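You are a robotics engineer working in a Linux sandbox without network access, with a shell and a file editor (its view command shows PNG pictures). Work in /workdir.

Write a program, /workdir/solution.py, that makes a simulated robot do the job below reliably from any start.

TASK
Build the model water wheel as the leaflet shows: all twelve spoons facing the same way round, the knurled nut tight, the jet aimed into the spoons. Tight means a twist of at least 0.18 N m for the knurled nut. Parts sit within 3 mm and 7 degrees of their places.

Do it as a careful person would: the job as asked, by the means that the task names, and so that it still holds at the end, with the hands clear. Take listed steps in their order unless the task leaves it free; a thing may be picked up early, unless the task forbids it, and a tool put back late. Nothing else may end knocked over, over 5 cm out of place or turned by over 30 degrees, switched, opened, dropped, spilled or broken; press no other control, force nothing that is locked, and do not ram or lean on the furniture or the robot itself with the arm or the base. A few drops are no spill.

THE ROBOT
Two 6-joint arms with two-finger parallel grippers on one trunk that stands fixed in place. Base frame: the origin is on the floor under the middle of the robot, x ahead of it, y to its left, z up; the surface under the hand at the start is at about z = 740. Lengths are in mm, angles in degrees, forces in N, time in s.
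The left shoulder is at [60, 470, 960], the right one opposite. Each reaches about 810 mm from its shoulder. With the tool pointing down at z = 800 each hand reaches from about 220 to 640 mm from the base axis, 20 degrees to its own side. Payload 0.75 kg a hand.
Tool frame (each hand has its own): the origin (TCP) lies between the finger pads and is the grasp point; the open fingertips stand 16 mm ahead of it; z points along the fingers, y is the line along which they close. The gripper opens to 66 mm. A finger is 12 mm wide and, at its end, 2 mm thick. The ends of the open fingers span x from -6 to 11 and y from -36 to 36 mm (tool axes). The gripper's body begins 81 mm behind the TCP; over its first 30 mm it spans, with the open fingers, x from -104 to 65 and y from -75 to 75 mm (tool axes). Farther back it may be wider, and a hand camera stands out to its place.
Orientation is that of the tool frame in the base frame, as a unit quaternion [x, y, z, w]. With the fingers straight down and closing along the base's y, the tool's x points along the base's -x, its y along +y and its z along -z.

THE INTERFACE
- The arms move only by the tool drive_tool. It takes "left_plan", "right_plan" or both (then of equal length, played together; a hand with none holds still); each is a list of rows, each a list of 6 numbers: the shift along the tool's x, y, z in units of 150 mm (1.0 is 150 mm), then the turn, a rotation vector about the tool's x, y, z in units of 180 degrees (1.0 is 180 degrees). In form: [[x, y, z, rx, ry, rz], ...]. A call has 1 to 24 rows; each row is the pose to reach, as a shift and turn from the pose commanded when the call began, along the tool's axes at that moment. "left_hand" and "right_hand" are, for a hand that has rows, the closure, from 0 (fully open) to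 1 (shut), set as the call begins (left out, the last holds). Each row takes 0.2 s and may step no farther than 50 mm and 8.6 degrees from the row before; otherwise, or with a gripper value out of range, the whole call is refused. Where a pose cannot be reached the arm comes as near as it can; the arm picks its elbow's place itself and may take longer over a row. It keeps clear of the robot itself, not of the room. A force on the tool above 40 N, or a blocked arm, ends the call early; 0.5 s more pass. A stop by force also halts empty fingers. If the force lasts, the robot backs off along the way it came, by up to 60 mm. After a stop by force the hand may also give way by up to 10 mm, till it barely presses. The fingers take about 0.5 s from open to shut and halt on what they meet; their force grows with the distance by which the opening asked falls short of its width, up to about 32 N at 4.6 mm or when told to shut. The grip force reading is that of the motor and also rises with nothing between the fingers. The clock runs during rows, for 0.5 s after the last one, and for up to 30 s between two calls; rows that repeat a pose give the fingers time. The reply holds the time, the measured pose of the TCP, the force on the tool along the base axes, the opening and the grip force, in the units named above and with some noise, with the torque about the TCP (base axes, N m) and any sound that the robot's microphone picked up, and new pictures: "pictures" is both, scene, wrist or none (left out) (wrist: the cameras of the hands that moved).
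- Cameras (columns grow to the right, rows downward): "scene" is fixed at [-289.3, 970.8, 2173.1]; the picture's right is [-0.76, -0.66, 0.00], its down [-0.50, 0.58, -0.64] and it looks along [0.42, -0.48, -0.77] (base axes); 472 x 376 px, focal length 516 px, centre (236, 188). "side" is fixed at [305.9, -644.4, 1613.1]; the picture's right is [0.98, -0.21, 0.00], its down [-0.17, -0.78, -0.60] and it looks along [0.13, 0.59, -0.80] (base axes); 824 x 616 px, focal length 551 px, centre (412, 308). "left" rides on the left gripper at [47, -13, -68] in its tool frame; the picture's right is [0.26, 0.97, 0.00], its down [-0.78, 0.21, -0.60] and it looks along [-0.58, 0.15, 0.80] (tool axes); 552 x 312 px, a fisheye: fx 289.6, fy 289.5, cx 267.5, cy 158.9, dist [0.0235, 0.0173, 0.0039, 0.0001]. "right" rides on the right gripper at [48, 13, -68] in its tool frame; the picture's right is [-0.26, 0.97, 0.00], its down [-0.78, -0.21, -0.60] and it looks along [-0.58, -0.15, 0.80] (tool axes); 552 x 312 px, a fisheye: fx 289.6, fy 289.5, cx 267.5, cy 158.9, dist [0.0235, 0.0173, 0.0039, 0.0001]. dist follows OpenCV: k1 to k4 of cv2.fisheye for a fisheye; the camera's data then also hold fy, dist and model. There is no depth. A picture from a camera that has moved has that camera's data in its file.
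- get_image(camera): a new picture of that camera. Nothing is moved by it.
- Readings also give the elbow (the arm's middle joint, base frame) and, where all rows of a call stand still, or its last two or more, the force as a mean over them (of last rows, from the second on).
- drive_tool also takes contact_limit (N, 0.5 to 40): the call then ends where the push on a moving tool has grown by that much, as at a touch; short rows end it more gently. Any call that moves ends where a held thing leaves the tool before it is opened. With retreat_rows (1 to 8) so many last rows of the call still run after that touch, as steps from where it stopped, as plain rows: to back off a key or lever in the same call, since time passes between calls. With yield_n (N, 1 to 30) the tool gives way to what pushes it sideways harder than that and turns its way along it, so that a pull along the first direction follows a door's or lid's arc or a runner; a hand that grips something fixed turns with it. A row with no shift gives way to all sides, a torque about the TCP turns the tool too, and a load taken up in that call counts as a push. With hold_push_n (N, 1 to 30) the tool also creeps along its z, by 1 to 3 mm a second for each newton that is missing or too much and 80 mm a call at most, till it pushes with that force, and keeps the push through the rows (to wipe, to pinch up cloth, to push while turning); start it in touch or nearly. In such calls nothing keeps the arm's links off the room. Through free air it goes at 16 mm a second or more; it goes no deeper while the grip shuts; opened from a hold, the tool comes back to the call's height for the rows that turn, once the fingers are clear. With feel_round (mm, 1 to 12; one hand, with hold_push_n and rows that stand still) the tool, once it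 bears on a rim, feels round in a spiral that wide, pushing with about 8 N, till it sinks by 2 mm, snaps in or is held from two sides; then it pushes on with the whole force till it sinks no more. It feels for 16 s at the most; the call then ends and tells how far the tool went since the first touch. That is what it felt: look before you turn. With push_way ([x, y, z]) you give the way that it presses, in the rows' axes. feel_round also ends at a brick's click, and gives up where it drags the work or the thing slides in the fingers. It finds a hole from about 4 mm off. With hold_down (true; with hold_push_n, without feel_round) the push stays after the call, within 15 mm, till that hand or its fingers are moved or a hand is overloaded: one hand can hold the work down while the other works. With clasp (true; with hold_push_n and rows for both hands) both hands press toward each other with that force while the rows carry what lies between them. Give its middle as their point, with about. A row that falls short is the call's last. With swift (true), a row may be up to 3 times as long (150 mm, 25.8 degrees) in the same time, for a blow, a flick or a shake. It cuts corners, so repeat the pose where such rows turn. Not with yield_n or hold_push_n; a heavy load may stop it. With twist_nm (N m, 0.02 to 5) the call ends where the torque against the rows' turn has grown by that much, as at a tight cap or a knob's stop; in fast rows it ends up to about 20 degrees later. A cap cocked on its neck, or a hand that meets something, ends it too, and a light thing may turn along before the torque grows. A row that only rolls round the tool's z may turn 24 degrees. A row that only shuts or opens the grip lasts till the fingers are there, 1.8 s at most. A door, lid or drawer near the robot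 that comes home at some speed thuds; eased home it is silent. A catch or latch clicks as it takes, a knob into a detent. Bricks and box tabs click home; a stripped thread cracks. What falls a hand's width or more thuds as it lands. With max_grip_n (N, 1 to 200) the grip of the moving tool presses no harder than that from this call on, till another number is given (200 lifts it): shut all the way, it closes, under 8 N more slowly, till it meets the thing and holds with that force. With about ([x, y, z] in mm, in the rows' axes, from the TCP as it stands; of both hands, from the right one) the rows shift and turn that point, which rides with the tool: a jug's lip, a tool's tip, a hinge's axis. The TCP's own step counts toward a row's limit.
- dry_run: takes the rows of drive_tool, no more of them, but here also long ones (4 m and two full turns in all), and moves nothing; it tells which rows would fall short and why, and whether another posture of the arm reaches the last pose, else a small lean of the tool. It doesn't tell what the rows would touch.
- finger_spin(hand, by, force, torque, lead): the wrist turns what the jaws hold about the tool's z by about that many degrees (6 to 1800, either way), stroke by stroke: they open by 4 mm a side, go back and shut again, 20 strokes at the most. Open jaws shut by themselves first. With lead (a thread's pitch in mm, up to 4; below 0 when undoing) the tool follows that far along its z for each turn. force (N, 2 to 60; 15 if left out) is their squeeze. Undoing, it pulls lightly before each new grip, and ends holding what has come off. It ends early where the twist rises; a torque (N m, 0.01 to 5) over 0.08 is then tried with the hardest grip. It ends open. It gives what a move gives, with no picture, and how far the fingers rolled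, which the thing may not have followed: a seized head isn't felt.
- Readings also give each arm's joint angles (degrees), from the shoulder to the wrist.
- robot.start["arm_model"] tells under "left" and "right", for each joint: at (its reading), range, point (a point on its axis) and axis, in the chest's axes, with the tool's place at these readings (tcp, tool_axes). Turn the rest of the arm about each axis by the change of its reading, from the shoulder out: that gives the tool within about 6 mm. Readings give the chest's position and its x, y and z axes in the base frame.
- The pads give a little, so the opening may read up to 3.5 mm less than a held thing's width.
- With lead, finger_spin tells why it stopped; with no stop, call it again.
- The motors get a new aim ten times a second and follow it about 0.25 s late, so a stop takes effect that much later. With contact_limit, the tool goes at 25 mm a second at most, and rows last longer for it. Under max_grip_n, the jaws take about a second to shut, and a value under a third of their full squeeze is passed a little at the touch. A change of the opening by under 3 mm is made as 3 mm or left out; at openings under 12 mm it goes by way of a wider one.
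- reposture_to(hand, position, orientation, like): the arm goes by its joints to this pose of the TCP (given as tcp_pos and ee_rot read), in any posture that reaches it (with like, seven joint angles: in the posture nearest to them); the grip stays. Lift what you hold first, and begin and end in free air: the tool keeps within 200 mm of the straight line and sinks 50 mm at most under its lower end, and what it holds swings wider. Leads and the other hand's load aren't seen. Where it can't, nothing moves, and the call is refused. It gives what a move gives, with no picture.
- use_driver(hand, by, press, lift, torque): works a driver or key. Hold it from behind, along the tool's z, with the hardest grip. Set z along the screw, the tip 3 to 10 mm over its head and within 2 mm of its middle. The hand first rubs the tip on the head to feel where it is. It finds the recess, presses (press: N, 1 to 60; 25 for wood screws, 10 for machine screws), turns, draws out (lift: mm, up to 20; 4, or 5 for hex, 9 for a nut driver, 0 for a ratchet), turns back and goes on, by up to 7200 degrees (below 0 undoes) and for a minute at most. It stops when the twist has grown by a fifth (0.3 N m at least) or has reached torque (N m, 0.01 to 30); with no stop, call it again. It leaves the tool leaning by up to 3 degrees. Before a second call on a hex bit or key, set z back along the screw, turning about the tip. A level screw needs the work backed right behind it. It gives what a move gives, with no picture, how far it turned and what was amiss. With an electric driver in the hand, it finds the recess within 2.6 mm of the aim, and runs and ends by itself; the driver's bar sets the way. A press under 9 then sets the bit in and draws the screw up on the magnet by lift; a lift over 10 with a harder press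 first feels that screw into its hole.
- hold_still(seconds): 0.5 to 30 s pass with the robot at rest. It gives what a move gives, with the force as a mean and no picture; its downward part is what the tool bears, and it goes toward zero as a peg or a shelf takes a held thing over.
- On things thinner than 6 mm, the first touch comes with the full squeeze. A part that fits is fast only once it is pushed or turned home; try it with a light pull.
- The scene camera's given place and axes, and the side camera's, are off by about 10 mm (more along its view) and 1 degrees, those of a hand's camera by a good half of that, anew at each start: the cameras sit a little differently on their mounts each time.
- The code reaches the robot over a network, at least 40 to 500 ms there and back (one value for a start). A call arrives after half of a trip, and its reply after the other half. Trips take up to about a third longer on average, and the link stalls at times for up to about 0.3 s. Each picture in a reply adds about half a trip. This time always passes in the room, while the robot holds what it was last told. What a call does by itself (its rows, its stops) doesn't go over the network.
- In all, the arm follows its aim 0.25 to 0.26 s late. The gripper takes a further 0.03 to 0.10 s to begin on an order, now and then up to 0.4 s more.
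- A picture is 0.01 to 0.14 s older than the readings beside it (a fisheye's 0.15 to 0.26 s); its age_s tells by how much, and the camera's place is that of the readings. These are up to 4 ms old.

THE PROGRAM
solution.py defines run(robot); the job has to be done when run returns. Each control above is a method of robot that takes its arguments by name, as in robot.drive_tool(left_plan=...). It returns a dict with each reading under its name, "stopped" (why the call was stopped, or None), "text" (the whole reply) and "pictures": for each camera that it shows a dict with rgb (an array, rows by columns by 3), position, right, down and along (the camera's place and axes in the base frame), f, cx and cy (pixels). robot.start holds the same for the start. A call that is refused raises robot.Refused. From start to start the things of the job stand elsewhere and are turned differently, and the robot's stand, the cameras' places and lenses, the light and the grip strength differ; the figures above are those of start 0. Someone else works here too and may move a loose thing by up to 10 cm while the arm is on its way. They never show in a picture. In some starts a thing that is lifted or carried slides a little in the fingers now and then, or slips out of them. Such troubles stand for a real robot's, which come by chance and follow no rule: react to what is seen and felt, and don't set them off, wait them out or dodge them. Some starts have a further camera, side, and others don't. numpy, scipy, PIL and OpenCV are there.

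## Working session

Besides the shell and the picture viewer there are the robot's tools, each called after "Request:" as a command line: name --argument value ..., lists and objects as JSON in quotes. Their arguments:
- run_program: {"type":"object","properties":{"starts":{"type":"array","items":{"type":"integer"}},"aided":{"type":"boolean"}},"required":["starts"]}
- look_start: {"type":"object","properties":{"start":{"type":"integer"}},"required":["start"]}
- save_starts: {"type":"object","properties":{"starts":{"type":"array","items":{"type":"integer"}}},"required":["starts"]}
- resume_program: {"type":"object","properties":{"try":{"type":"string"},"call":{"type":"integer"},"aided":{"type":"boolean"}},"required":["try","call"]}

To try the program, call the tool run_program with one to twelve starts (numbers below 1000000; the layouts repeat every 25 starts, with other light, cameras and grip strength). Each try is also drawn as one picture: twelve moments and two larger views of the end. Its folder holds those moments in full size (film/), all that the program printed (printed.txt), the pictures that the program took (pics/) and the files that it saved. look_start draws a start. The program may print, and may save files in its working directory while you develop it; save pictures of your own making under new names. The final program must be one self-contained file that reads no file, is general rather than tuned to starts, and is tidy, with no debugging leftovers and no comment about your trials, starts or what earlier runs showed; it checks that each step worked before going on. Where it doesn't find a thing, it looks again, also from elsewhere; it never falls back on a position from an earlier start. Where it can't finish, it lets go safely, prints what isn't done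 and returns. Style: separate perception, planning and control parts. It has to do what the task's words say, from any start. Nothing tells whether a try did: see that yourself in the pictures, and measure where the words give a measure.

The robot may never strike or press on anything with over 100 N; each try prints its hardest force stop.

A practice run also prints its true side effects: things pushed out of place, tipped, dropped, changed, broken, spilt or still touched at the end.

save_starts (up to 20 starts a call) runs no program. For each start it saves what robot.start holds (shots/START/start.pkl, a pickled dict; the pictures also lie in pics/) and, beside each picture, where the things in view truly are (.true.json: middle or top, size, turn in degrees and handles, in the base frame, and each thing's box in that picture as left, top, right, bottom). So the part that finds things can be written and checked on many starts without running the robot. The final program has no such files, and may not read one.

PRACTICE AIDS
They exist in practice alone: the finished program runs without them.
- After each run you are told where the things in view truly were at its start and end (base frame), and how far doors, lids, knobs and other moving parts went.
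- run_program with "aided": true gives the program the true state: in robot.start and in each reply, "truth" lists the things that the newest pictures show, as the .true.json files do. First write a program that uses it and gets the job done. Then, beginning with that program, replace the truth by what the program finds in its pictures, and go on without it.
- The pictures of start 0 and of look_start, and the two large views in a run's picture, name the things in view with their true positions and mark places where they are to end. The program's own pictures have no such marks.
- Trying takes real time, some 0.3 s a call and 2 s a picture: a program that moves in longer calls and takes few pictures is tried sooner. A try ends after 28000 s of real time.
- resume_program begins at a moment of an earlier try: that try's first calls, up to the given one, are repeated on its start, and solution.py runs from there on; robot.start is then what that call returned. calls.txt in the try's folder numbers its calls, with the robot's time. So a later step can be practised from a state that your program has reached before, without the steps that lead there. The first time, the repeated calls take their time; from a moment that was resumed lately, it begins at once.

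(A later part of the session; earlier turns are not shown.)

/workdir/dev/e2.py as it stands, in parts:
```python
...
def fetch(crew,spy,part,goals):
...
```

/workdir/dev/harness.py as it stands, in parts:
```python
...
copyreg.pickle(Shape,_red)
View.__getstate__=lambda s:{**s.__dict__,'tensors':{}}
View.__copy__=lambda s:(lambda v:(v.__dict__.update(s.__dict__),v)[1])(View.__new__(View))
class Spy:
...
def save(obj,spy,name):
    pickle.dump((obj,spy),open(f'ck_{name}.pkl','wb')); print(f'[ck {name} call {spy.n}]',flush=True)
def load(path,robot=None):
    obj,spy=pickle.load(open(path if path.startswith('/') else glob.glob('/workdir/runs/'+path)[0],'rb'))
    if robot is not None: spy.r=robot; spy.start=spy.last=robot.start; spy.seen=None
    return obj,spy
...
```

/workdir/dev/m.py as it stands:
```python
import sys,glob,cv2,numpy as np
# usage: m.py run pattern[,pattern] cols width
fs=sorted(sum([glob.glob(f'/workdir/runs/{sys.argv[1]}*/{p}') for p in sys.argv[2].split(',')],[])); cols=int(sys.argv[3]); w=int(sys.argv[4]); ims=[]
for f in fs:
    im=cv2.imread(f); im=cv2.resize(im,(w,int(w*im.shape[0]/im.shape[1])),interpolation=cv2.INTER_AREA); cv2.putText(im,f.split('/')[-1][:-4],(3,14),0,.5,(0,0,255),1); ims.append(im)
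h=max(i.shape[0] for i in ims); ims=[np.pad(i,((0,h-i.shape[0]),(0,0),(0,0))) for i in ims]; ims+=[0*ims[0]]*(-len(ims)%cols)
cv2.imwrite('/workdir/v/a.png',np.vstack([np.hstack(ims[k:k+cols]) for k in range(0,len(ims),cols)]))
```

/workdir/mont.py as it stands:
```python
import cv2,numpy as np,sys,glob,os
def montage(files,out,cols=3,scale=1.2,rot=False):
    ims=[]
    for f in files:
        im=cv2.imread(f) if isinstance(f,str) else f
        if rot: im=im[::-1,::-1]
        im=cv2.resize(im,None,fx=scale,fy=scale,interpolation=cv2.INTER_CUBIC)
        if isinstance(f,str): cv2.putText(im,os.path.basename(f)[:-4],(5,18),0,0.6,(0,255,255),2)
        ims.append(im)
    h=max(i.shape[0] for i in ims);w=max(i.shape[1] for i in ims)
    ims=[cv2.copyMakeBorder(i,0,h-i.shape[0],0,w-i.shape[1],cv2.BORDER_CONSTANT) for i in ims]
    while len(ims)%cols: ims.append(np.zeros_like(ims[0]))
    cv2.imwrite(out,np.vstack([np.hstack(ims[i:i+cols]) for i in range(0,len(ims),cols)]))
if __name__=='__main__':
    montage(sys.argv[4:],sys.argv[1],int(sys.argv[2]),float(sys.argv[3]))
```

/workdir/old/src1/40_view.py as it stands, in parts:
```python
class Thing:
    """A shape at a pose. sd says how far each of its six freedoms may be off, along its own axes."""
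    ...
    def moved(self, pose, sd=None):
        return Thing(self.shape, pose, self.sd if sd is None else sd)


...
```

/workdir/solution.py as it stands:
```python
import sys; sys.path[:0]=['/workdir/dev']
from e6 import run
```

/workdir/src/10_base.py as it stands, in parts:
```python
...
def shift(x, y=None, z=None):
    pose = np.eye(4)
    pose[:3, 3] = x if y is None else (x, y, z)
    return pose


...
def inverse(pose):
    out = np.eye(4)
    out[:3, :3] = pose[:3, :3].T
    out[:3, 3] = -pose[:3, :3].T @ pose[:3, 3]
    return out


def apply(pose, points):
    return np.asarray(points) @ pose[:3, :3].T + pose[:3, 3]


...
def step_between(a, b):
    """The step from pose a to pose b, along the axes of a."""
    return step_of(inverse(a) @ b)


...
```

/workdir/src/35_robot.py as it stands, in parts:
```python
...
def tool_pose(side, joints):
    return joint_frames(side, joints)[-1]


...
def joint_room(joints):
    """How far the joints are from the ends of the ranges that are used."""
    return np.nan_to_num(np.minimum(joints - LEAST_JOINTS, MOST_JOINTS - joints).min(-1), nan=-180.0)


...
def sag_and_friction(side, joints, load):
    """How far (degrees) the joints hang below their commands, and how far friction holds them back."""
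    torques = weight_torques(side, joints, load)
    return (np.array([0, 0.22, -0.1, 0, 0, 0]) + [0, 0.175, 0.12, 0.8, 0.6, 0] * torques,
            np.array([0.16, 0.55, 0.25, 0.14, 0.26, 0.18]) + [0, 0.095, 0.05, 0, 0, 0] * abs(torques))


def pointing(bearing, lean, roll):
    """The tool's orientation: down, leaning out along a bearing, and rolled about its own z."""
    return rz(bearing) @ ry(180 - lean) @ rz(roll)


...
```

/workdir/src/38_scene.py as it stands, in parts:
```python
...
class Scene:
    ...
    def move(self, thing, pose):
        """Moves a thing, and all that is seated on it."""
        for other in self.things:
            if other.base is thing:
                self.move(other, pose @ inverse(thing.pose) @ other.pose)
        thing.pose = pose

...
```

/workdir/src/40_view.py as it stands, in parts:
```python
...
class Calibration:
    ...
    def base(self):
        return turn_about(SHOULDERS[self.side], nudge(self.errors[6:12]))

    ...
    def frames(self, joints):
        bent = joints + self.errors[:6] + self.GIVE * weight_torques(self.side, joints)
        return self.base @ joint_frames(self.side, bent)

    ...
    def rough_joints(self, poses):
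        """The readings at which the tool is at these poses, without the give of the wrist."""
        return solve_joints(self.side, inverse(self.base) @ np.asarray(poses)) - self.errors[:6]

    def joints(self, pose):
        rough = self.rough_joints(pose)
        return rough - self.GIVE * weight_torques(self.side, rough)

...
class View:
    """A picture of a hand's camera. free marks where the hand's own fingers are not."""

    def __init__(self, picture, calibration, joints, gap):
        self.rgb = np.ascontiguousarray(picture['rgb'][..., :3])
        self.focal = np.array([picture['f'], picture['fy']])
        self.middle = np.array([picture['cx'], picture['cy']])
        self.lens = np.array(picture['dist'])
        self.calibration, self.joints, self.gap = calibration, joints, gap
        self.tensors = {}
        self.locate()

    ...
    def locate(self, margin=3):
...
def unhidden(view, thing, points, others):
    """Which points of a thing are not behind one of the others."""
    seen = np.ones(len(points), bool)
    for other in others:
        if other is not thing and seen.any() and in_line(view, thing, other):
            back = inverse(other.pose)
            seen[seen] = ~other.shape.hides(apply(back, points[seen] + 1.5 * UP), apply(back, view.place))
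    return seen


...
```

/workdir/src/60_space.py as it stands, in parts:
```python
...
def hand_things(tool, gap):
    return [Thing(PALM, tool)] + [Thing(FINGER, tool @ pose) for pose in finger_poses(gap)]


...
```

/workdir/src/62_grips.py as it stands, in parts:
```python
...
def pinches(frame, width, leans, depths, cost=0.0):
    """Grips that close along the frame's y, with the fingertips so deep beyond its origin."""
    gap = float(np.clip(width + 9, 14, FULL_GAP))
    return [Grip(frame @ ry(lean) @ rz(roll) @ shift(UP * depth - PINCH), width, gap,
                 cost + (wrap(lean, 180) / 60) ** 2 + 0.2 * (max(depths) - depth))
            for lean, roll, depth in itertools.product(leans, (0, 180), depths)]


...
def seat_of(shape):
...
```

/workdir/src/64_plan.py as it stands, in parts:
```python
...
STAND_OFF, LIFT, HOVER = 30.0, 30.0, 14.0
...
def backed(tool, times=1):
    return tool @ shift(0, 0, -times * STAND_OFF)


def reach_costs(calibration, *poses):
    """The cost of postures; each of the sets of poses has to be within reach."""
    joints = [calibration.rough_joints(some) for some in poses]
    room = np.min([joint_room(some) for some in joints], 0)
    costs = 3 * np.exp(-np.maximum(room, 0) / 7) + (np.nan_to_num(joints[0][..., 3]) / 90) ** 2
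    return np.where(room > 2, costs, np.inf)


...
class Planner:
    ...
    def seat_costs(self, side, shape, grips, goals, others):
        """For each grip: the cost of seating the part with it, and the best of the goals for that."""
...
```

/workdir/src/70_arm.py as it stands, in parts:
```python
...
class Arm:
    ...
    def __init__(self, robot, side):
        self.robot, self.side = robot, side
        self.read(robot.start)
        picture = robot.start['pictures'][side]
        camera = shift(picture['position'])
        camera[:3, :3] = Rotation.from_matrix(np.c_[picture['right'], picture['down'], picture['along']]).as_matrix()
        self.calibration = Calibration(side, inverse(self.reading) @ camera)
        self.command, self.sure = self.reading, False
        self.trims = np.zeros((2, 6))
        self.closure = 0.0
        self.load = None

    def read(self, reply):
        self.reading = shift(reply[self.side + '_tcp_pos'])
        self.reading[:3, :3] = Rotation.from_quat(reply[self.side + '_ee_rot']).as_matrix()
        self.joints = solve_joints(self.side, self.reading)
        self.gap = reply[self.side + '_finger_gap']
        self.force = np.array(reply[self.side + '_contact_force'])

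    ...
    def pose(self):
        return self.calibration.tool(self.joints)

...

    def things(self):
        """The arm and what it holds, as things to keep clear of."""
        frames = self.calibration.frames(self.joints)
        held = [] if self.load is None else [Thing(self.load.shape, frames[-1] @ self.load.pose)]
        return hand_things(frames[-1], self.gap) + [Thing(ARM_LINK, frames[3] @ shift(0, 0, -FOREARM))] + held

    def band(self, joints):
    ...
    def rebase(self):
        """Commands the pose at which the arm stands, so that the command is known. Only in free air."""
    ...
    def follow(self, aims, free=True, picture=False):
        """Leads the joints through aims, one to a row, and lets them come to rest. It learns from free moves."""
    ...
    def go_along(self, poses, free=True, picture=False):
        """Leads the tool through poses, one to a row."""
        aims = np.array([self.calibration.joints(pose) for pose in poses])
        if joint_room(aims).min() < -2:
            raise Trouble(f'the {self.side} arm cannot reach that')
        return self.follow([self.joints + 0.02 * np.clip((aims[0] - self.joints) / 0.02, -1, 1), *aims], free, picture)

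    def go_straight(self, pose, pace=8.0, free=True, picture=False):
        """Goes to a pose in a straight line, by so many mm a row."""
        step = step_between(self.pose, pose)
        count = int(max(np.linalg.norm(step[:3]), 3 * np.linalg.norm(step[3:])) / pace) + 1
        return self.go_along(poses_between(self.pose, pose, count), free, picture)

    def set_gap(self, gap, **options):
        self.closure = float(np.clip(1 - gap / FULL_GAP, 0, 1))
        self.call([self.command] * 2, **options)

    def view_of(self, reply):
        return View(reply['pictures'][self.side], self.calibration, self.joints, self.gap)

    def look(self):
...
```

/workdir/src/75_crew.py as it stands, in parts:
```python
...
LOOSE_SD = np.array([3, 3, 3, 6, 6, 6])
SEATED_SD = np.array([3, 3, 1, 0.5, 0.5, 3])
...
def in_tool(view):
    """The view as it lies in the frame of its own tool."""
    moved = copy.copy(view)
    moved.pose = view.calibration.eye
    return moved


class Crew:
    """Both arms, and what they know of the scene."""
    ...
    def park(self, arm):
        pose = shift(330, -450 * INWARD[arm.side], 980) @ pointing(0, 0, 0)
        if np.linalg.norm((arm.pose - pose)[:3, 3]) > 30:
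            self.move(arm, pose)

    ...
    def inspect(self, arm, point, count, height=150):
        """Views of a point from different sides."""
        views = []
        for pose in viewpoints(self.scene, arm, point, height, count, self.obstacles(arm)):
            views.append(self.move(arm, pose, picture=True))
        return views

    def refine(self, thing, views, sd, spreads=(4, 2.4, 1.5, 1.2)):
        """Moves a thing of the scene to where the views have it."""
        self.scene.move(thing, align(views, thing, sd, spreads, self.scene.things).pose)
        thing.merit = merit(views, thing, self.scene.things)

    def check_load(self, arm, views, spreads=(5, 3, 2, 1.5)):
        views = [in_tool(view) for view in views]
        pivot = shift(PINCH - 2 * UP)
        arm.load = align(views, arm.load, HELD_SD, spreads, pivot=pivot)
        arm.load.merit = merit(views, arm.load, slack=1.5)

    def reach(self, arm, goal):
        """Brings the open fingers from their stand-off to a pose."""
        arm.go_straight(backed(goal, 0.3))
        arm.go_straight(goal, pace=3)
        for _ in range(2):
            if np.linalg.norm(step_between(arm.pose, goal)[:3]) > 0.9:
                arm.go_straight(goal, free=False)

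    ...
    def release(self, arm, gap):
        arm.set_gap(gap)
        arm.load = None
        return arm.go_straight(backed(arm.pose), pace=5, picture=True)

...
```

```bash
cd /workdir; ls runs/016_start7/pics; tail -n 22 runs/016_start7/calls.txt | cut -c1-220 | head -8; tail -n 4 runs/015_start7/calls.txt | cut -c1-220; python3 dev/m.py 016 'pics/*left.png,pics/*right.png' 2 700
```

```text
256_right.json
256_right.png
259_right.json
259_right.png
264_left.json
264_left.png
266_left.json
266_left.png
267_left.json
267_left.png
277_side.json
277_side.png
205 541.2 s drive_tool
206 543.6 s drive_tool
207 543.6 s get_image
208 545.6 s drive_tool
209 546.9 s drive_tool
210 549.7 s drive_tool
211 553.0 s drive_tool
212 556.0 s drive_tool
204 539.4 s drive_tool
205 541.2 s drive_tool
206 543.6 s drive_tool
207 543.6 s get_image
```

View /workdir/v/a.png

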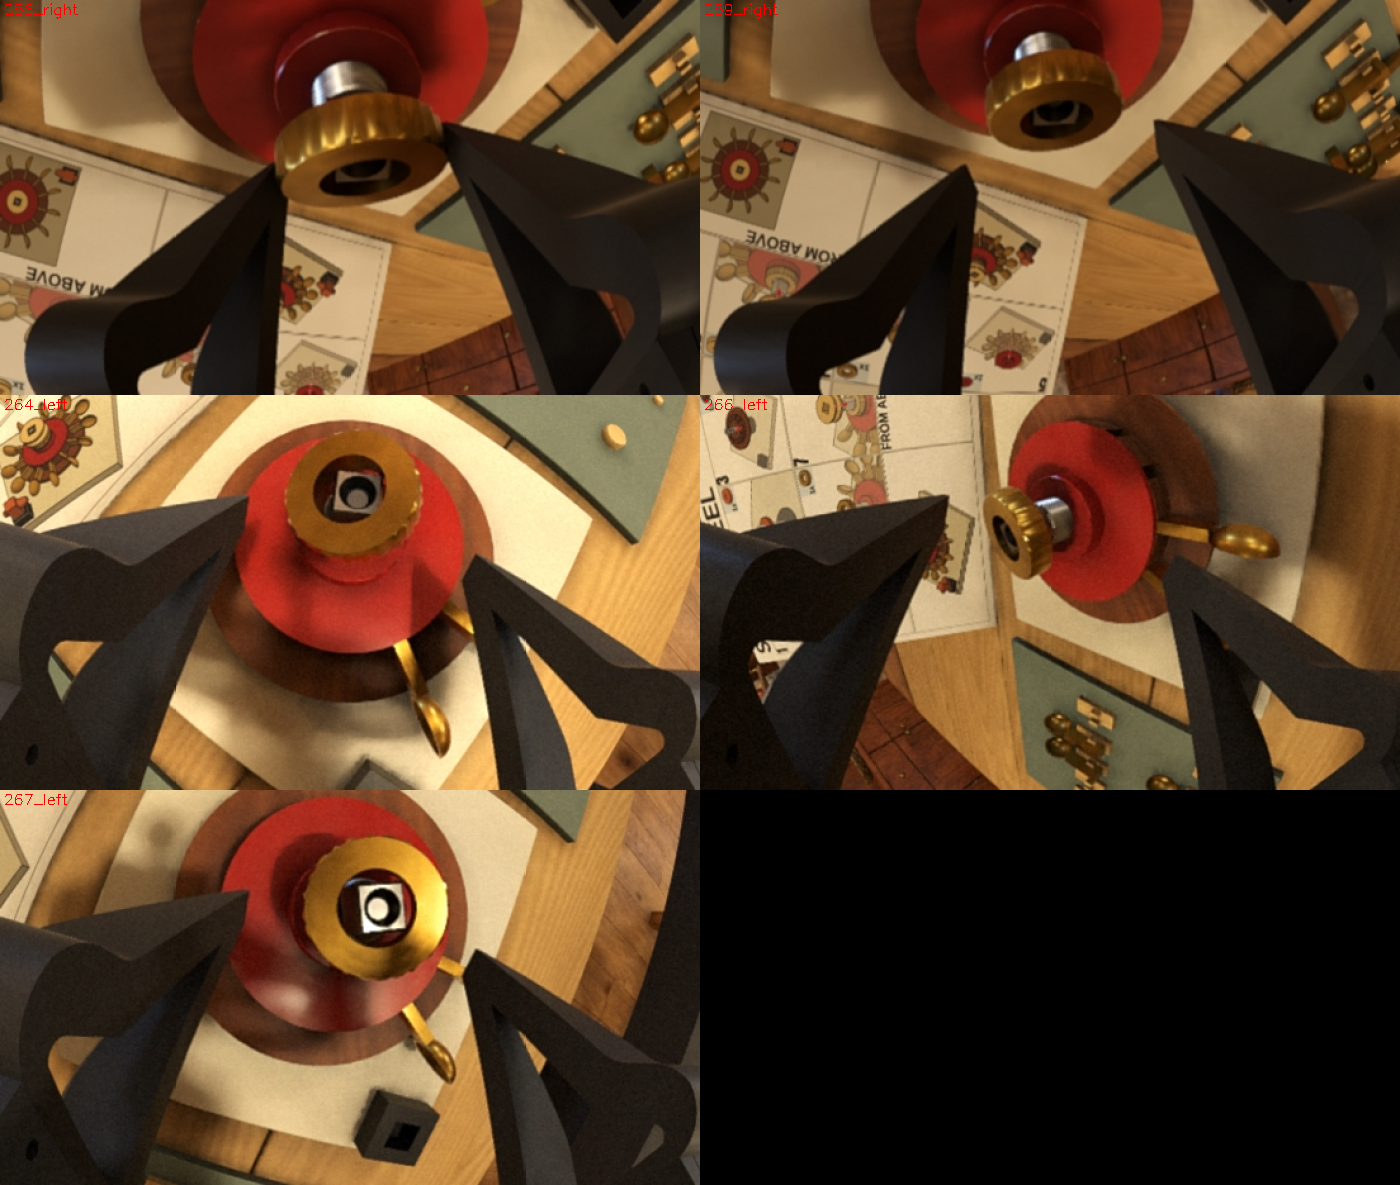

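```bash
cd /workdir
cat > dev/e7.py <<'EOF'
from harness import *
def run(robot):
    spy=Spy(robot); crew=Crew(spy); rng=np.random.default_rng(int(abs(robot.start['left_tcp_pos'][0])*10))
    for a in crew.arms.values(): a.rebase()
    crew.park(crew.arms[LEFT])
    for side in (RIGHT,LEFT):
        a=crew.arms[side]; n=0
        while n<11:
            b,r=rng.uniform(0,55)*INWARD[side],rng.uniform(330,660); lean=rng.uniform(-10,40); roll=rng.uniform(-165,165)
            P=apply(shift(SHOULDERS[side]*[1,1,0])@rz(b),[r,0,rng.uniform(900,915)]); p=shift(P)@pointing(b+rng.uniform(-25,25),lean,roll)
            if joint_room(a.calibration.rough_joints([p,shift(0,0,30)@p,shift(0,0,-20)@p])).min()<5 or P[0]>560 or P[0]<280: continue
            n+=1; crew.move(a,shift(0,0,20)@p)
            a.go_straight(shift(0,0,8)@p,pace=rng.choice([3,8]))
            for k in range(2): a.go_straight(shift(0,0,8)@p@shift(rng.normal(0,.7,3)),pace=3)
            a.go_straight(shift(0,0,3)@p,pace=1.5); a.go_straight(shift(0,0,-8)@p,pace=3); a.go_straight(shift(0,0,-3)@p,pace=3); a.go_straight(shift(0,0,25)@p,pace=5)
        crew.park(a)
EOF
sed -i 's/from e6/from e7/' solution.py
```

```text
(no output)
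```

Request:
run_program --starts '[7,2,13,18]' --aided true

```text
start 7: the program ran to its end; ended at 415 s after 185 calls; force stops 0; side effects: none; picture: runs/017_start7/film.png
truly, at the start (base frame, mm): wheel stand middle [467.0, -48.0, 793.0], turned -87.0 degrees; brass spoon middle [371.0, 361.0, 764.0], turned 2.0 degrees; brass spoon middle [372.0, 320.0, 764.0], turned 0.0 degrees; brass spoon middle [417.0, 325.0, 756.0], turned 87.0 degrees; brass spoon middle [415.0, 260.0, 756.0], turned -34.0 degrees; brass spoon middle [372.0, 200.0, 764.0], turned 0.0 degrees; brass spoon middle [372.0, 160.0, 764.0], turned 0.0 degrees; brass spoon middle [506.0, 372.0, 764.0], turned 57.0 degrees; brass spoon middle [364.0, 402.0, 746.0], turned 173.0 degrees; brass spoon middle [309.0, 331.0, 754.0], turned -61.0 degrees; brass spoon middle [502.0, 240.0, 764.0], turned 0.0 degrees; brass spoon middle [502.0, 200.0, 764.0], turned 0.0 degrees; brass spoon middle [311.0, 225.0, 754.0], turned 165.0 degrees; thrust washer middle [303.0, -376.0, 753.0], turned -153.0 degrees; wooden hub middle [520.0, -295.0, 784.0], turned -90.0 degrees; cover plate middle [367.0, -278.0, 758.0], turned -90.0 degrees
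truly, at the end (base frame, mm): wheel stand middle [467.0, -48.0, 793.0], turned -87.0 degrees; brass spoon middle [371.0, 361.0, 764.0], turned 2.0 degrees; brass spoon middle [372.0, 320.0, 764.0], turned 0.0 degrees; brass spoon middle [417.0, 325.0, 756.0], turned 87.0 degrees; brass spoon middle [415.0, 260.0, 756.0], turned -34.0 degrees; brass spoon middle [372.0, 200.0, 764.0], turned 0.0 degrees; brass spoon middle [372.0, 160.0, 764.0], turned 0.0 degrees; brass spoon middle [506.0, 372.0, 764.0], turned 57.0 degrees; brass spoon middle [364.0, 402.0, 746.0], turned 173.0 degrees; brass spoon middle [309.0, 331.0, 754.0], turned -61.0 degrees; brass spoon middle [502.0, 240.0, 764.0], turned 0.0 degrees; brass spoon middle [502.0, 200.0, 764.0], turned 0.0 degrees; brass spoon middle [311.0, 225.0, 754.0], turned 165.0 degrees; thrust washer middle [303.0, -376.0, 753.0], turned -153.0 degrees; wooden hub middle [520.0, -295.0, 784.0], turned -90.0 degrees; cover plate middle [367.0, -278.0, 758.0], turned -90.0 degrees

start 2: the program ran to its end; ended at 458 s after 191 calls; force stops 0; side effects: none; picture: runs/017_start2/film.png
truly, at the start (base frame, mm): wheel stand middle [465.0, -40.0, 793.0], turned -90.0 degrees; brass spoon middle [354.0, 385.0, 754.0], turned 112.0 degrees; brass spoon middle [372.0, 320.0, 764.0], turned 0.0 degrees; brass spoon middle [372.0, 280.0, 764.0], turned 0.0 degrees; brass spoon middle [372.0, 240.0, 764.0], turned 0.0 degrees; brass spoon middle [372.0, 200.0, 764.0], turned 0.0 degrees; brass spoon middle [404.0, 138.0, 754.0], turned 52.0 degrees; brass spoon middle [502.0, 360.0, 764.0], turned 0.0 degrees; brass spoon middle [502.0, 320.0, 764.0], turned 0.0 degrees; brass spoon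 middle [277.0, 326.0, 746.0], turned 93.0 degrees; brass spoon middle [281.0, 164.0, 746.0], turned 111.0 degrees; brass spoon middle [507.0, 398.0, 750.0], turned -179.0 degrees; brass spoon middle [502.0, 160.0, 764.0], turned 0.0 degrees; thrust washer middle [310.0, -358.0, 754.0], turned 16.0 degrees; wooden hub middle [508.0, -280.0, 784.0], turned -88.0 degrees; cover plate middle [355.0, -267.0, 758.0], turned -88.0 degrees
truly, at the end (base frame, mm): wheel stand middle [465.0, -40.0, 793.0], turned -90.0 degrees; brass spoon middle [354.0, 385.0, 754.0], turned 112.0 degrees; brass spoon middle [372.0, 320.0, 764.0], turned 0.0 degrees; brass spoon middle [372.0, 280.0, 764.0], turned 0.0 degrees; brass spoon middle [372.0, 240.0, 764.0], turned 0.0 degrees; brass spoon middle [372.0, 200.0, 764.0], turned 0.0 degrees; brass spoon middle [404.0, 138.0, 754.0], turned 52.0 degrees; brass spoon middle [502.0, 360.0, 764.0], turned 0.0 degrees; brass spoon middle [502.0, 320.0, 764.0], turned 0.0 degrees; brass spoon middle [277.0, 326.0, 746.0], turned 93.0 degrees; brass spoon middle [281.0, 164.0, 746.0], turned 111.0 degrees; brass spoon middle [507.0, 398.0, 750.0], turned -179.0 degrees; brass spoon middle [502.0, 160.0, 764.0], turned 0.0 degrees; thrust washer middle [310.0, -358.0, 754.0], turned 16.0 degrees; wooden hub middle [508.0, -280.0, 784.0], turned -88.0 degrees; cover plate middle [355.0, -267.0, 758.0], turned -88.0 degrees

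start 13: the program ran to its end; ended at 446 s after 187 calls; force stops 0; side effects: none; picture: runs/017_start13/film.png
truly, at the start (base frame, mm): wheel stand middle [508.0, 14.0, 793.0], turned -95.0 degrees; brass spoon middle [345.0, 301.0, 748.0], turned -91.0 degrees; brass spoon middle [406.0, 444.0, 751.0], turned 141.0 degrees; brass spoon middle [389.0, 380.0, 764.0], turned 29.0 degrees; brass spoon middle [422.0, 290.0, 764.0], turned 0.0 degrees; brass spoon middle [422.0, 250.0, 764.0], turned 0.0 degrees; brass spoon middle [422.0, 210.0, 764.0], turned 0.0 degrees; brass spoon middle [489.0, 442.0, 753.0], turned -70.0 degrees; brass spoon middle [552.0, 370.0, 764.0], turned 0.0 degrees; brass spoon middle [552.0, 330.0, 764.0], turned 0.0 degrees; brass spoon middle [552.0, 290.0, 764.0], turned 0.0 degrees; brass spoon middle [600.0, 433.0, 753.0], turned 95.0 degrees; brass spoon middle [552.0, 210.0, 764.0], turned 0.0 degrees; thrust washer middle [358.0, -339.0, 754.0], turned 142.0 degrees; wooden hub middle [563.0, -252.0, 784.0], turned -90.0 degrees; cover plate middle [410.0, -235.0, 758.0], turned -90.0 degrees
truly, at the end (base frame, mm): wheel stand middle [508.0, 14.0, 793.0], turned -95.0 degrees; brass spoon middle [345.0, 301.0, 748.0], turned -91.0 degrees; brass spoon middle [406.0, 444.0, 751.0], turned 141.0 degrees; brass spoon middle [389.0, 380.0, 764.0], turned 29.0 degrees; brass spoon middle [422.0, 290.0, 764.0], turned 0.0 degrees; brass spoon middle [422.0, 250.0, 764.0], turned 0.0 degrees; brass spoon middle [422.0, 210.0, 764.0], turned 0.0 degrees; brass spoon middle [489.0, 442.0, 753.0], turned -70.0 degrees; brass spoon middle [552.0, 370.0, 764.0], turned 0.0 degrees; brass spoon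 middle [552.0, 330.0, 764.0], turned 0.0 degrees; brass spoon middle [552.0, 290.0, 764.0], turned 0.0 degrees; brass spoon middle [600.0, 433.0, 753.0], turned 95.0 degrees; brass spoon middle [552.0, 210.0, 764.0], turned 0.0 degrees; thrust washer middle [358.0, -339.0, 754.0], turned 142.0 degrees; wooden hub middle [563.0, -252.0, 784.0], turned -90.0 degrees; cover plate middle [410.0, -235.0, 758.0], turned -90.0 degrees

start 18: the program ran to its end; ended at 450 s after 188 calls; force stops 0; side effects: none; picture: runs/017_start18/film.png
truly, at the start (base frame, mm): wheel stand middle [515.0, -6.0, 793.0], turned -89.0 degrees; brass spoon middle [340.0, 307.0, 745.0], turned -90.0 degrees; brass spoon middle [422.0, 370.0, 764.0], turned 0.0 degrees; brass spoon middle [405.0, 487.0, 746.0], turned 47.0 degrees; brass spoon middle [422.0, 290.0, 764.0], turned 0.0 degrees; brass spoon middle [422.0, 250.0, 764.0], turned 0.0 degrees; brass spoon middle [422.0, 210.0, 764.0], turned 0.0 degrees; brass spoon middle [587.0, 408.0, 756.0], turned 163.0 degrees; brass spoon middle [341.0, 453.0, 746.0], turned -95.0 degrees; brass spoon middle [498.0, 338.0, 756.0], turned -88.0 degrees; brass spoon middle [489.0, 439.0, 753.0], turned 113.0 degrees; brass spoon middle [552.0, 250.0, 764.0], turned 0.0 degrees; brass spoon middle [552.0, 210.0, 764.0], turned 0.0 degrees; thrust washer middle [367.0, -388.0, 754.0], turned -16.0 degrees; wooden hub middle [570.0, -245.0, 784.0], turned -90.0 degrees; cover plate middle [417.0, -228.0, 758.0], turned -90.0 degrees
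truly, at the end (base frame, mm): wheel stand middle [515.0, -6.0, 793.0], turned -89.0 degrees; brass spoon middle [340.0, 307.0, 745.0], turned -90.0 degrees; brass spoon middle [422.0, 370.0, 764.0], turned 0.0 degrees; brass spoon middle [405.0, 487.0, 746.0], turned 47.0 degrees; brass spoon middle [422.0, 290.0, 764.0], turned 0.0 degrees; brass spoon middle [422.0, 250.0, 764.0], turned 0.0 degrees; brass spoon middle [422.0, 210.0, 764.0], turned 0.0 degrees; brass spoon middle [587.0, 408.0, 756.0], turned 163.0 degrees; brass spoon middle [341.0, 453.0, 746.0], turned -95.0 degrees; brass spoon middle [498.0, 338.0, 756.0], turned -88.0 degrees; brass spoon middle [489.0, 439.0, 753.0], turned 113.0 degrees; brass spoon middle [552.0, 250.0, 764.0], turned 0.0 degrees; brass spoon middle [552.0, 210.0, 764.0], turned 0.0 degrees; thrust washer middle [367.0, -388.0, 754.0], turned -16.0 degrees; wooden hub middle [570.0, -245.0, 784.0], turned -90.0 degrees; cover plate middle [417.0, -228.0, 758.0], turned -90.0 degrees
```

```bash
cd /workdir/dev; cat > an13.py <<'EOF'
from lib import *
def recs(pat):
    for f in sorted(glob.glob(f'/workdir/runs/{pat}/follow.pkl')):
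        out=[]
        with open(f,'rb') as h:
            while True:
                try: out.append(pickle.load(h))
                except EOFError: break
        yield f.split('/')[-2],out
if __name__=='__main__':
  names=['route','down12','fix1','fix2','down5','down11','up5','up28']
  E={n:[] for n in names}; Q={n:[] for n in names}
  for run,R in recs('017*'):
    for side in (RIGHT,LEFT):
        S=[r for r in R if r['side']==side]
        if side==LEFT: S=S[1:]
        for k,r in enumerate(S[:88]):
            e=tool_pose(side,r['q1'])[:3,3]-tool_pose(side,r['aims'][-1])[:3,3]; e=rz(-r['q1'][0])[:3,:3]@e
            E[names[k%8]].append(e); Q[names[k%8]].append((r['q1']-r['aims'][-1])*np.sign(r['aims'][-1]-r['q0']))
        print(run,side,S[-1]['trims'].round(2).tolist())
  for n in names: print(f'{n:7s} mean',np.mean(E[n],0),'sd',np.std(E[n],0),'max',np.abs(E[n]).max(0),'| joint overshoot',np.mean(Q[n],0),np.std(Q[n],0))
EOF
python3 an13.py
```

```text
017_start13 right [[-0.05, 0.07, -0.12, 0.07, 0.01, -0.05], [-0.02, -0.02, -0.08, -0.01, -0.1, -0.01]]
017_start13 left [[-0.0, -0.12, 0.11, -0.07, -0.11, 0.11], [-0.0, -0.03, -0.08, 0.02, -0.06, 0.02]]
017_start18 right [[0.06, -0.05, 0.1, -0.02, -0.09, 0.06], [-0.03, -0.01, -0.03, 0.05, -0.02, -0.06]]
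017_start18 left [[0.0, 0.1, -0.11, -0.03, -0.07, -0.03], [-0.05, -0.04, 0.01, -0.09, -0.06, -0.03]]
017_start2 right [[-0.01, -0.18, 0.31, 0.08, -0.14, -0.03], [-0.05, -0.09, 0.01, -0.11, -0.08, 0.03]]
017_start2 left [[-0.03, -0.1, 0.16, 0.05, -0.15, -0.01], [-0.03, -0.12, -0.02, 0.03, -0.0, 0.07]]
017_start7 right [[-0.02, 0.02, -0.05, 0.07, 0.04, -0.01], [-0.02, -0.01, -0.06, -0.02, 0.05, -0.13]]
017_start7 left [[-0.04, 0.02, -0.23, 0.0, 0.09, 0.02], [-0.02, -0.11, 0.01, -0.11, -0.09, -0.15]]
route   mean [-0.02  0.03  0.15] sd [0.79 0.63 0.92] max [2.55 1.76 2.82] | joint overshoot [-0.02  0.03  0.05  0.07  0.09  0.05] [0.09 0.14 0.21 0.2  0.18 0.25]
down12  mean [ 0.   -0.08 -0.01] sd [0.62 0.49 0.83] max [1.5  1.64 4.5 ] | joint overshoot [ 0.01  0.02 -0.03 -0.02 -0.04  0.01] [0.06 0.13 0.21 0.19 0.19 0.21]
fix1    mean [ 0.03 -0.03 -0.01] sd [0.66 0.51 0.78] max [1.79 1.17 2.21] | joint overshoot [ 0.02 -0.01  0.01  0.01  0.04  0.  ] [0.06 0.12 0.17 0.2  0.17 0.2 ]
fix2    mean [ 0.11 -0.02  0.14] sd [0.62 0.58 0.72] max [1.4  1.67 2.36] | joint overshoot [-0.01 -0.02  0.01 -0.01  0.05 -0.02] [0.08 0.11 0.17 0.2  0.18 0.22]
down5   mean [-0.16 -0.06 -0.25] sd [0.68 0.47 0.87] max [2.12 1.46 2.57] | joint overshoot [-0.01  0.02  0.04 -0.01  0.   -0.  ] [0.05 0.12 0.18 0.21 0.18 0.26]
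down11  mean [-0.08  0.05  0.12] sd [0.6  0.52 0.66] max [1.8  1.3  2.47] | joint overshoot [ 0.01 -0.01 -0.01 -0.03 -0.04 -0.02] [0.07 0.11 0.16 0.23 0.16 0.29]
up5     mean [0.19 0.04 0.19] sd [0.66 0.53 0.99] max [1.88 1.69 3.56] | joint overshoot [ 0.02  0.    0.03  0.02 -0.02  0.04] [0.06 0.12 0.17 0.22 0.17 0.24]
up28    mean [-0.11  0.07  0.02] sd [0.54 0.48 0.83] max [1.47 1.24 3.77] | joint overshoot [ 0.02  0.03 -0.06 -0.02 -0.04 -0.01] [0.06 0.14 0.17 0.16 0.16 0.21]
```

```bash
cd /workdir/dev; cat > an14.py <<'EOF'
from an13 import *
run,R=list(recs('017_start7'))[0]
S=[r for r in R if r['side']==RIGHT]
for k,r in enumerate(S[16:40]):
    d=r['aims'][-1]-r['q0']; lag=r['cmds'][-2]-r['q1']
    print(k%8,'move',d,' cmd-q',lag,' err',r['q1']-r['aims'][-1])
EOF
python3 an14.py; grep -n "ee_rot" -r ../runs/00[3-7]*/printed.txt | head -3
```

```text
0 move [ -0.69  46.79 -68.54   2.2   36.87 123.94]  cmd-q [-0.15 -0.09 -1.09 -0.01  0.2   0.1 ]  err [ 0.04 -0.17  0.29  0.06  0.   -0.06]
1 move [-0.04  0.63  1.22 -0.07 -1.97  0.1 ]  cmd-q [-0.06 -0.32 -0.03 -0.09 -0.29  0.22]  err [-0.06  0.1  -0.05  0.07  0.07 -0.16]
2 move [ 0.02  0.03  0.14 -0.07 -0.29  0.13]  cmd-q [ 0.17 -0.51  0.27 -0.16 -0.66  0.22]  err [-0.04  0.26 -0.34  0.12  0.42 -0.12]
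3 move [ 0.19 -0.46  0.52 -0.15 -0.4   0.28]  cmd-q [ 0.16 -2.72 -0.41 -0.06  0.02  0.08]  err [-0.02 -0.19  0.41 -0.   -0.33  0.05]
4 move [-0.1   0.48 -0.1   0.02 -0.28 -0.16]  cmd-q [-0.1  -0.48 -0.46 -0.14 -0.09 -0.18]  err [-0.01  0.18 -0.4   0.17 -0.15  0.11]
5 move [ 0.01  0.35  1.6  -0.18 -1.58 -0.08]  cmd-q [ 0.02 -0.06 -0.13  0.09 -0.24 -0.12]  err [ 0.07 -0.29  0.06 -0.15  0.04  0.03]
6 move [-0.07  0.04 -0.59  0.16  0.74 -0.04]  cmd-q [-0.05 -0.45 -0.56 -0.07 -0.09  0.08]  err [-0.05  0.17 -0.24  0.1   0.29 -0.17]
7 move [ 0.05 -1.3  -3.19 -0.07  4.26  0.08]  cmd-q [ 0.05 -3.   -0.52  0.07  0.02  0.09]  err [ 0.09  0.15 -0.22 -0.1   0.11  0.03]
0 move [ 0.09 -9.85 17.8   1.35  6.79 48.09]  cmd-q [ 0.15 -2.46 -0.06 -0.09  0.12  0.22]  err [-0.03 -0.16 -0.    0.07  0.1  -0.11]
1 move [ 0.03  0.84  1.26 -0.07 -2.04  0.1 ]  cmd-q [ 0.14 -0.3  -0.18 -0.06 -0.18  0.21]  err [-0.01  0.06  0.12  0.02  0.09 -0.08]
2 move [-0.04  0.18 -0.32 -0.03 -0.12  0.03]  cmd-q [-0.09 -0.29 -0.55 -0.02 -0.18  0.22]  err [-0.    0.03 -0.08 -0.02  0.06 -0.06]
3 move [-0.01 -0.34  0.52  0.02 -0.19  0.05]  cmd-q [-0.05 -2.83 -0.02  0.01 -0.12  0.2 ]  err [ 0.03  0.24 -0.07 -0.05 -0.01 -0.03]
4 move [ 0.03  0.14  0.33  0.05 -0.64  0.09]  cmd-q [ 0.17 -0.41  0.21 -0.07 -0.37  0.41]  err [-0.04  0.15 -0.28  0.04  0.24 -0.23]
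5 move [ 0.04  0.56  1.3  -0.04 -1.97  0.23]  cmd-q [ 0.15 -0.33  0.21 -0.01 -0.38  0.41]  err [-0.01  0.03 -0.21 -0.03  0.2  -0.18]
6 move [ 0.01 -0.36 -0.24  0.03  0.59  0.18]  cmd-q [ 0.05 -2.61 -0.73  0.06  0.36  0.3 ]  err [ 0.01 -0.04  0.12 -0.09 -0.16 -0.03]
7 move [-0.01 -1.58 -3.    0.09  4.66  0.04]  cmd-q [-0.01 -2.51 -0.85 -0.09  0.38  0.28]  err [-0.03 -0.12  0.2   0.07 -0.14  0.  ]
0 move [  3.12  17.78 -30.9    0.11   4.66  -3.52]  cmd-q [ 0.16 -0.49 -0.7  -0.03  0.19 -0.05]  err [-0.02  0.08 -0.04 -0.    0.02  0.  ]
1 move [ 0.02  0.08  2.04  0.   -2.18 -0.01]  cmd-q [ 0.12 -0.52 -0.03 -0.02 -0.21 -0.04]  err [ 0.01  0.09  0.05 -0.   -0.09  0.03]
2 move [ 0.13 -0.11 -0.15 -0.01  0.21  0.12]  cmd-q [ 0.05 -2.91 -0.7   0.12  0.23  0.15]  err [ 0.1  -0.08 -0.03 -0.15 -0.02  0.13]
3 move [-0.2   0.48 -0.49  0.16  0.13 -0.23]  cmd-q [-0.09 -0.29 -0.59 -0.    0.27 -0.07]  err [-0.   -0.16 -0.13 -0.03 -0.06  0.02]
4 move [-0.04 -0.12  1.51  0.03 -1.04 -0.07]  cmd-q [-0.04 -2.91 -0.22 -0.04  0.01 -0.02]  err [-0.05 -0.06  0.24  0.02 -0.29 -0.04]
5 move [ 0.05  0.36  1.32 -0.02 -1.57  0.03]  cmd-q [ 0.14 -0.23 -0.25 -0.05 -0.08  0.25]  err [-0.02 -0.19  0.21  0.02 -0.13 -0.  ]
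6 move [ 0.02  0.04 -0.89 -0.02  0.96  0.01]  cmd-q [ 0.1  -0.41 -0.92 -0.12  0.51  0.13]  err [ 0.01  0.03  0.23  0.09 -0.28  0.01]
7 move [-0.01 -0.47 -4.78 -0.09  5.27  0.02]  cmd-q [ 0.03 -2.73 -0.94 -0.07  0.37 -0.07]  err [-0.05 -0.22  0.19  0.01 -0.08  0.31]
../runs/003_start0/printed.txt:6:left_ee_rot: [0.001, 1.0, 0.006, -0.005]
../runs/003_start0/printed.txt:15:right_ee_rot: [-0.174, 0.985, -0.005, -0.011]
../runs/004_start0/printed.txt:4:left_ee_rot: [0.001, 1.0, 0.006, -0.005]
```

```bash
cd /workdir/dev; cat > an15.py <<'EOF'
from an13 import *
AC=[];SD=[]
for run,R in recs('017*'):
    for side in (RIGHT,LEFT):
        S=[r for r in R if r['side']==side][2:-1]; res=[]
        for r in S:
            a=np.r_[[r['q0']],r['aims']]; push=np.zeros(6)
            for d in np.diff(a,axis=0): push=np.clip(push+d/.02,-1,1)
            sag,fr=sag_and_friction(side,r['q1'],0); moved=(abs(push)==1)&(abs(r['q1']-r['q0'])>.12)&(np.sign(r['q1']-r['q0'])==push)
            res.append((r['q1']-(r['cmds'][-2]+sag-push*fr),push,moved))
        e,p,m=map(np.array,zip(*res)); out=np.full(e.shape,np.nan); co=[]
        for j in range(6):
            A=np.c_[np.ones(len(e)),p[:,j]][m[:,j]]; c=np.linalg.lstsq(A,e[m[:,j],j],rcond=None)[0]; out[m[:,j],j]=e[m[:,j],j]-A@c; co.append(c)
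        print(run,side,'bias',np.array(co)[:,0],'over',np.array(co)[:,1],'sd',np.nanstd(out,0))
        AC.append([np.nanmean(out[k:]*out[:-k],0)/np.nanvar(out,0) for k in (1,2,3,5,8,16)])
print(np.mean(AC,0))
EOF
python3 an15.py
```

```text
017_start13 right bias [-0.05  0.02 -0.02  0.03 -0.04 -0.06] over [ 0.08  0.06  0.01  0.    0.03 -0.12] sd [0.1  0.13 0.18 0.33 0.19 0.37]
017_start13 left bias [-0.02 -0.1   0.13  0.   -0.08 -0.02] over [0.04 0.07 0.08 0.08 0.07 0.12] sd [0.09 0.11 0.18 0.21 0.18 0.25]
017_start18 right bias [ 0.05 -0.04  0.05 -0.08 -0.08  0.07] over [0.03 0.04 0.07 0.01 0.05 0.08] sd [0.08 0.11 0.19 0.16 0.18 0.21]
017_start18 left bias [ 0.01  0.05 -0.09  0.01 -0.    0.  ] over [0.06 0.03 0.02 0.04 0.07 0.01] sd [0.08 0.1  0.2  0.21 0.14 0.25]
017_start2 right bias [-0.03 -0.1   0.19  0.01 -0.1  -0.05] over [0.07 0.07 0.05 0.18 0.1  0.1 ] sd [0.07 0.16 0.22 0.15 0.19 0.2 ]
017_start2 left bias [-0.04 -0.08  0.12  0.07 -0.08 -0.07] over [0.03 0.09 0.07 0.07 0.03 0.08] sd [0.09 0.12 0.14 0.21 0.17 0.23]
017_start7 right bias [-0.01 -0.01  0.04  0.04 -0.06 -0.  ] over [0.06 0.04 0.09 0.16 0.01 0.16] sd [0.06 0.1  0.16 0.16 0.16 0.17]
017_start7 left bias [-0.02 -0.04 -0.08 -0.03  0.04 -0.03] over [0.03 0.09 0.04 0.15 0.14 0.15] sd [0.08 0.1  0.22 0.17 0.17 0.18]
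[[ 0.11  0.14  0.2   0.1   0.19  0.01]
 [ 0.2   0.03  0.08 -0.01  0.04 -0.02]
 [ 0.19  0.07  0.12 -0.09  0.04 -0.07]
 [-0.13  0.03  0.09  0.12  0.01  0.04]
 [-0.11  0.01  0.06 -0.08  0.03 -0.01]
 [-0.24 -0.02  0.08  0.03  0.01  0.05]]
```

```bash
cd /workdir
python3 - <<'EOF'
s=open('/workdir/src/40_view.py').read()
s=s.replace('''    """A picture of a hand's camera. free marks where the hand's own fingers are not."""
''','''    """A picture of a hand's camera. free marks where its own fingers are not; blinds are things held before it."""
''')
s=s.replace("        self.tensors = {}\n        self.locate()","        self.tensors, self.blinds = {}, []\n        self.locate()")
s=s.replace("    for other in others:\n        if other is not thing and seen.any()","    for other in (*others, *view.blinds):\n        if other is not thing and seen.any()")
open('/workdir/src/40_view.py','w').write(s)
s=open('/workdir/src/70_arm.py').read()
s=s.replace('''        self.load = None

''','''        self.load, self.load_views = None, []

''',1)
s=s.replace('''        held = [] if self.load is None else [Thing(self.load.shape, frames[-1] @ self.load.pose)]
        return hand_things(frames[-1], self.gap) + [Thing(ARM_LINK, frames[3] @ shift(0, 0, -FOREARM))] + held
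''','''        return hand_things(frames[-1], self.gap) + [Thing(ARM_LINK, frames[3] @ shift(0, 0, -FOREARM))] + self.held()
''')
s=s.replace('''    def things(self):''','''    def held(self):
        return [] if self.load is None else [Thing(self.load.shape, self.pose @ self.load.pose)]

    def things(self):''')
s=s.replace('''        return View(reply['pictures'][self.side], self.calibration, self.joints, self.gap)
''','''        view = View(reply['pictures'][self.side], self.calibration, self.joints, self.gap)
        view.blinds = self.held()
        return view
''')
open('/workdir/src/70_arm.py','w').write(s)
s=open('/workdir/src/64_plan.py').read()
s=s.replace("    costs = 3 * np.exp(-np.maximum(room, 0) / 7) + (np.nan_to_num(joints[0][..., 3]) / 90) ** 2\n","    elbow, twist = np.nan_to_num(joints[0][..., 2]), np.nan_to_num(joints[0][..., 3])\n    costs = 3 * np.exp(-np.maximum(room, 0) / 7) + 2 * np.exp((LEAST_JOINTS[2] - elbow) / 25) + (twist / 90) ** 2\n")
open('/workdir/src/64_plan.py','w').write(s)
s=open('/workdir/src/75_crew.py').read()
s=s.replace('''    moved.pose = view.calibration.eye
''','''    moved.pose, moved.blinds = view.calibration.eye, []
''')
s+='''
    def seat(self, arm, base, place, views):
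        """Puts what the arm holds down into a place on the base."""
        entry = seat_of(arm.load.shape).entry

        def tool(height, x=0.0, y=0.0):
            return shift(x, y, height) @ base.pose @ place @ inverse(arm.load.pose)

        def miss():
            return (arm.pose @ arm.load.pose - base.pose @ place)[:3, 3]

        def press(height, least):
            """Whether the part gets down to the least height when aimed at a lower one, if need be by circling."""
            arm.go_straight(tool(height), pace=2, free=False)
            for radius in (0.8, 1.5):
                if miss()[2] > least:
                    angles = np.linspace(0, 2 * np.pi, 13)
                    arm.go_along([tool(height, radius * np.cos(a), radius * np.sin(a)) for a in angles] + [tool(height)], False)
            return miss()[2] <= least

        own = [self.move(arm, tool(entry + HOVER), picture=True)]
        for height in (entry + 6, None):
            self.check_load(arm, own)
            self.refine(base, views + own, SEATED_SD)
            if height:
                own.append(arm.go_straight(tool(height), pace=3, picture=True))
        arm.go_straight(tool(entry + 2), pace=2)
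        if not press(entry - 4, entry - 1.7):
            return False
        for height in np.linspace(entry - 4, -2, int(entry / 9) + 2)[1:]:
            if not press(height, max(height + 3, 1.8)):
                return False
        return True
'''
open('/workdir/src/75_crew.py','w').write(s)
EOF
sed -i "s/^View.__getstate__/View.blinds=[]\nView.__getstate__/" dev/harness.py
cat > dev/e6.py <<'EOF'
from e5 import *
def run(robot):
    crew,spy=load('015_start7/ck_cover.pkl',robot); sc=crew.scene; hub=sc.all(HUB)[0]; R=crew.arms[RIGHT]; L=crew.arms[LEFT]
    R.set_gap(66); V=crew.inspect(R,apply(hub.pose,[0,0,40]),2,140); crew.refine(hub,V,SEATED_SD)
    places=seat_of(NUT).poses
    arm,grip,way=fetch(crew,spy,sc.all(NUT)[0],hub.pose@places)
    c,b=crew.planner.seat_costs(arm.side,NUT,[grip],hub.pose@places,sc.things)
    print('seated',crew.seat(arm,hub,places[b[0]],V))
    H=lambda: apply(inverse(hub.pose),(R.pose@R.load.pose)[:3,3])-[0,0,6]
    p0=R.pose; print(H())
    for d in (3,6,9,12):
        R.go_straight(shift(0,0,-d)@p0,pace=1.5,free=False); print(d,H(),R.force)
        if R.pose[2,3]-(p0[2,3]-d)>3.5: break
    nut=Thing(NUT,R.pose@R.load.pose,hub); nut.pose=hub.pose@shift(0,0,H()[2]+6)
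    v=crew.release(R,grip.gap); sc.things.append(nut); crew.refine(nut,[v],LOOSE_SD); print('nut',step_between(hub.pose,nut.pose)-[0,0,6,0,0,0],nut.merit)
    crew.park(R); L.set_gap(66)
    V=crew.inspect(L,apply(hub.pose,[0,0,40]),3,140); crew.refine(hub,V,SEATED_SD); crew.refine(nut,V,LOOSE_SD); print('nut',step_between(hub.pose,nut.pose)-[0,0,6,0,0,0],nut.merit)
    sp=min([t for t in sc.all(SPOON) if t.base is hub],key=lambda t:np.linalg.norm(t.centre-SHOULDERS[LEFT]))
    g=pinches(shift(32,0,0)@rx(180),6.1,[-45],[1.0]); g=[k for k in g if k.pose[0,0]<0][0]
    L.set_gap(14); crew.move(L,backed(sp.pose@g.pose)); crew.reach(L,sp.pose@g.pose); L.set_gap(0); print('left gap',L.gap)
    save(crew,spy,'held')
EOF
export OMP_NUM_THREADS=1 OPENBLAS_NUM_THREADS=1; sed -i 's/from e7/from e6/' solution.py; cd dev; python3 fake.py e6 | tail -3
```

```text
nut [-0.    0.   37.98  0.    0.    0.  ] 0.0
left gap 0.0
[ck held call 228]
```

Request:
resume_program --try "015_start7" --call 188

```text
start 7: the program ran to its end; ended at 604 s after 38 calls; force stops 0; side effects: sw spoon5 is still touched; picture: runs/018_start7/film.png
truly, at the start (base frame, mm): wheel stand middle [467.0, -48.0, 793.0], turned -87.0 degrees; brass spoon middle [371.0, 361.0, 764.0], turned 2.0 degrees; brass spoon middle [372.0, 320.0, 764.0], turned 0.0 degrees; brass spoon middle [417.0, 325.0, 756.0], turned 87.0 degrees; brass spoon middle [415.0, 260.0, 756.0], turned -34.0 degrees; brass spoon middle [372.0, 200.0, 764.0], turned 0.0 degrees; brass spoon middle [372.0, 160.0, 764.0], turned 0.0 degrees; brass spoon middle [506.0, 372.0, 764.0], turned 57.0 degrees; brass spoon middle [364.0, 402.0, 746.0], turned 173.0 degrees; brass spoon middle [309.0, 331.0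, 754.0], turned -61.0 degrees; brass spoon middle [502.0, 240.0, 764.0], turned 0.0 degrees; brass spoon middle [502.0, 200.0, 764.0], turned 0.0 degrees; brass spoon middle [311.0, 225.0, 754.0], turned 165.0 degrees; thrust washer middle [303.0, -376.0, 753.0], turned -153.0 degrees; wooden hub middle [520.0, -295.0, 784.0], turned -90.0 degrees; cover plate middle [367.0, -278.0, 758.0], turned -90.0 degrees
truly, at the end (base frame, mm): wheel stand middle [467.0, -48.0, 793.0], turned -87.0 degrees; brass spoon middle [371.0, 360.0, 764.0], turned 2.0 degrees; brass spoon middle [372.0, 320.0, 764.0], turned 0.0 degrees; brass spoon middle [417.0, 325.0, 756.0], turned 87.0 degrees; brass spoon middle [394.0, -51.0, 796.0], turned -179.0 degrees; brass spoon middle [372.0, 200.0, 764.0], turned 0.0 degrees; brass spoon middle [402.0, -14.0, 796.0], turned 151.0 degrees; brass spoon middle [506.0, 372.0, 764.0], turned 57.0 degrees; brass spoon middle [364.0, 402.0, 746.0], turned 173.0 degrees; brass spoon middle [309.0, 331.0, 754.0], turned -61.0 degrees; brass spoon middle [502.0, 240.0, 764.0], turned 0.0 degrees; brass spoon middle [502.0, 200.0, 764.0], turned 0.0 degrees; brass spoon middle [311.0, 225.0, 754.0], turned 166.0 degrees; wooden hub middle [467.0, -48.0, 817.0], turned -57.0 degrees; cover plate middle [466.0, -48.0, 812.0], turned 31.0 degrees; belt pulley middle [670.0, -436.0, 749.0], turned 54.0 degrees
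nut moved [ 0.08  0.45  0.09 -1.36 -1.82 -0.32] merit 1.06
1.0 R:w45l15
gap 43.0 width 44.8 load err [ 0.44  0.14 -2.19 -1.52  1.57  0.1 ] merit 1.09
seated True
[ 0.07 -0.04 47.74]
3 [ 0.03  0.22 46.36] [-4.3 -3.1  0.4]
6 [ 0.2   0.27 46.17] [-4.9 -4.7  4.2]
nut [ 0.07  1.47 45.83 -0.37  1.19 -0.59] 0.9408634070729849
nut [-0.13 -0.25 46.5   0.3   1.73 -0.58] 0.8241300791381136
left gap 5.9
[ck held call 226]
```

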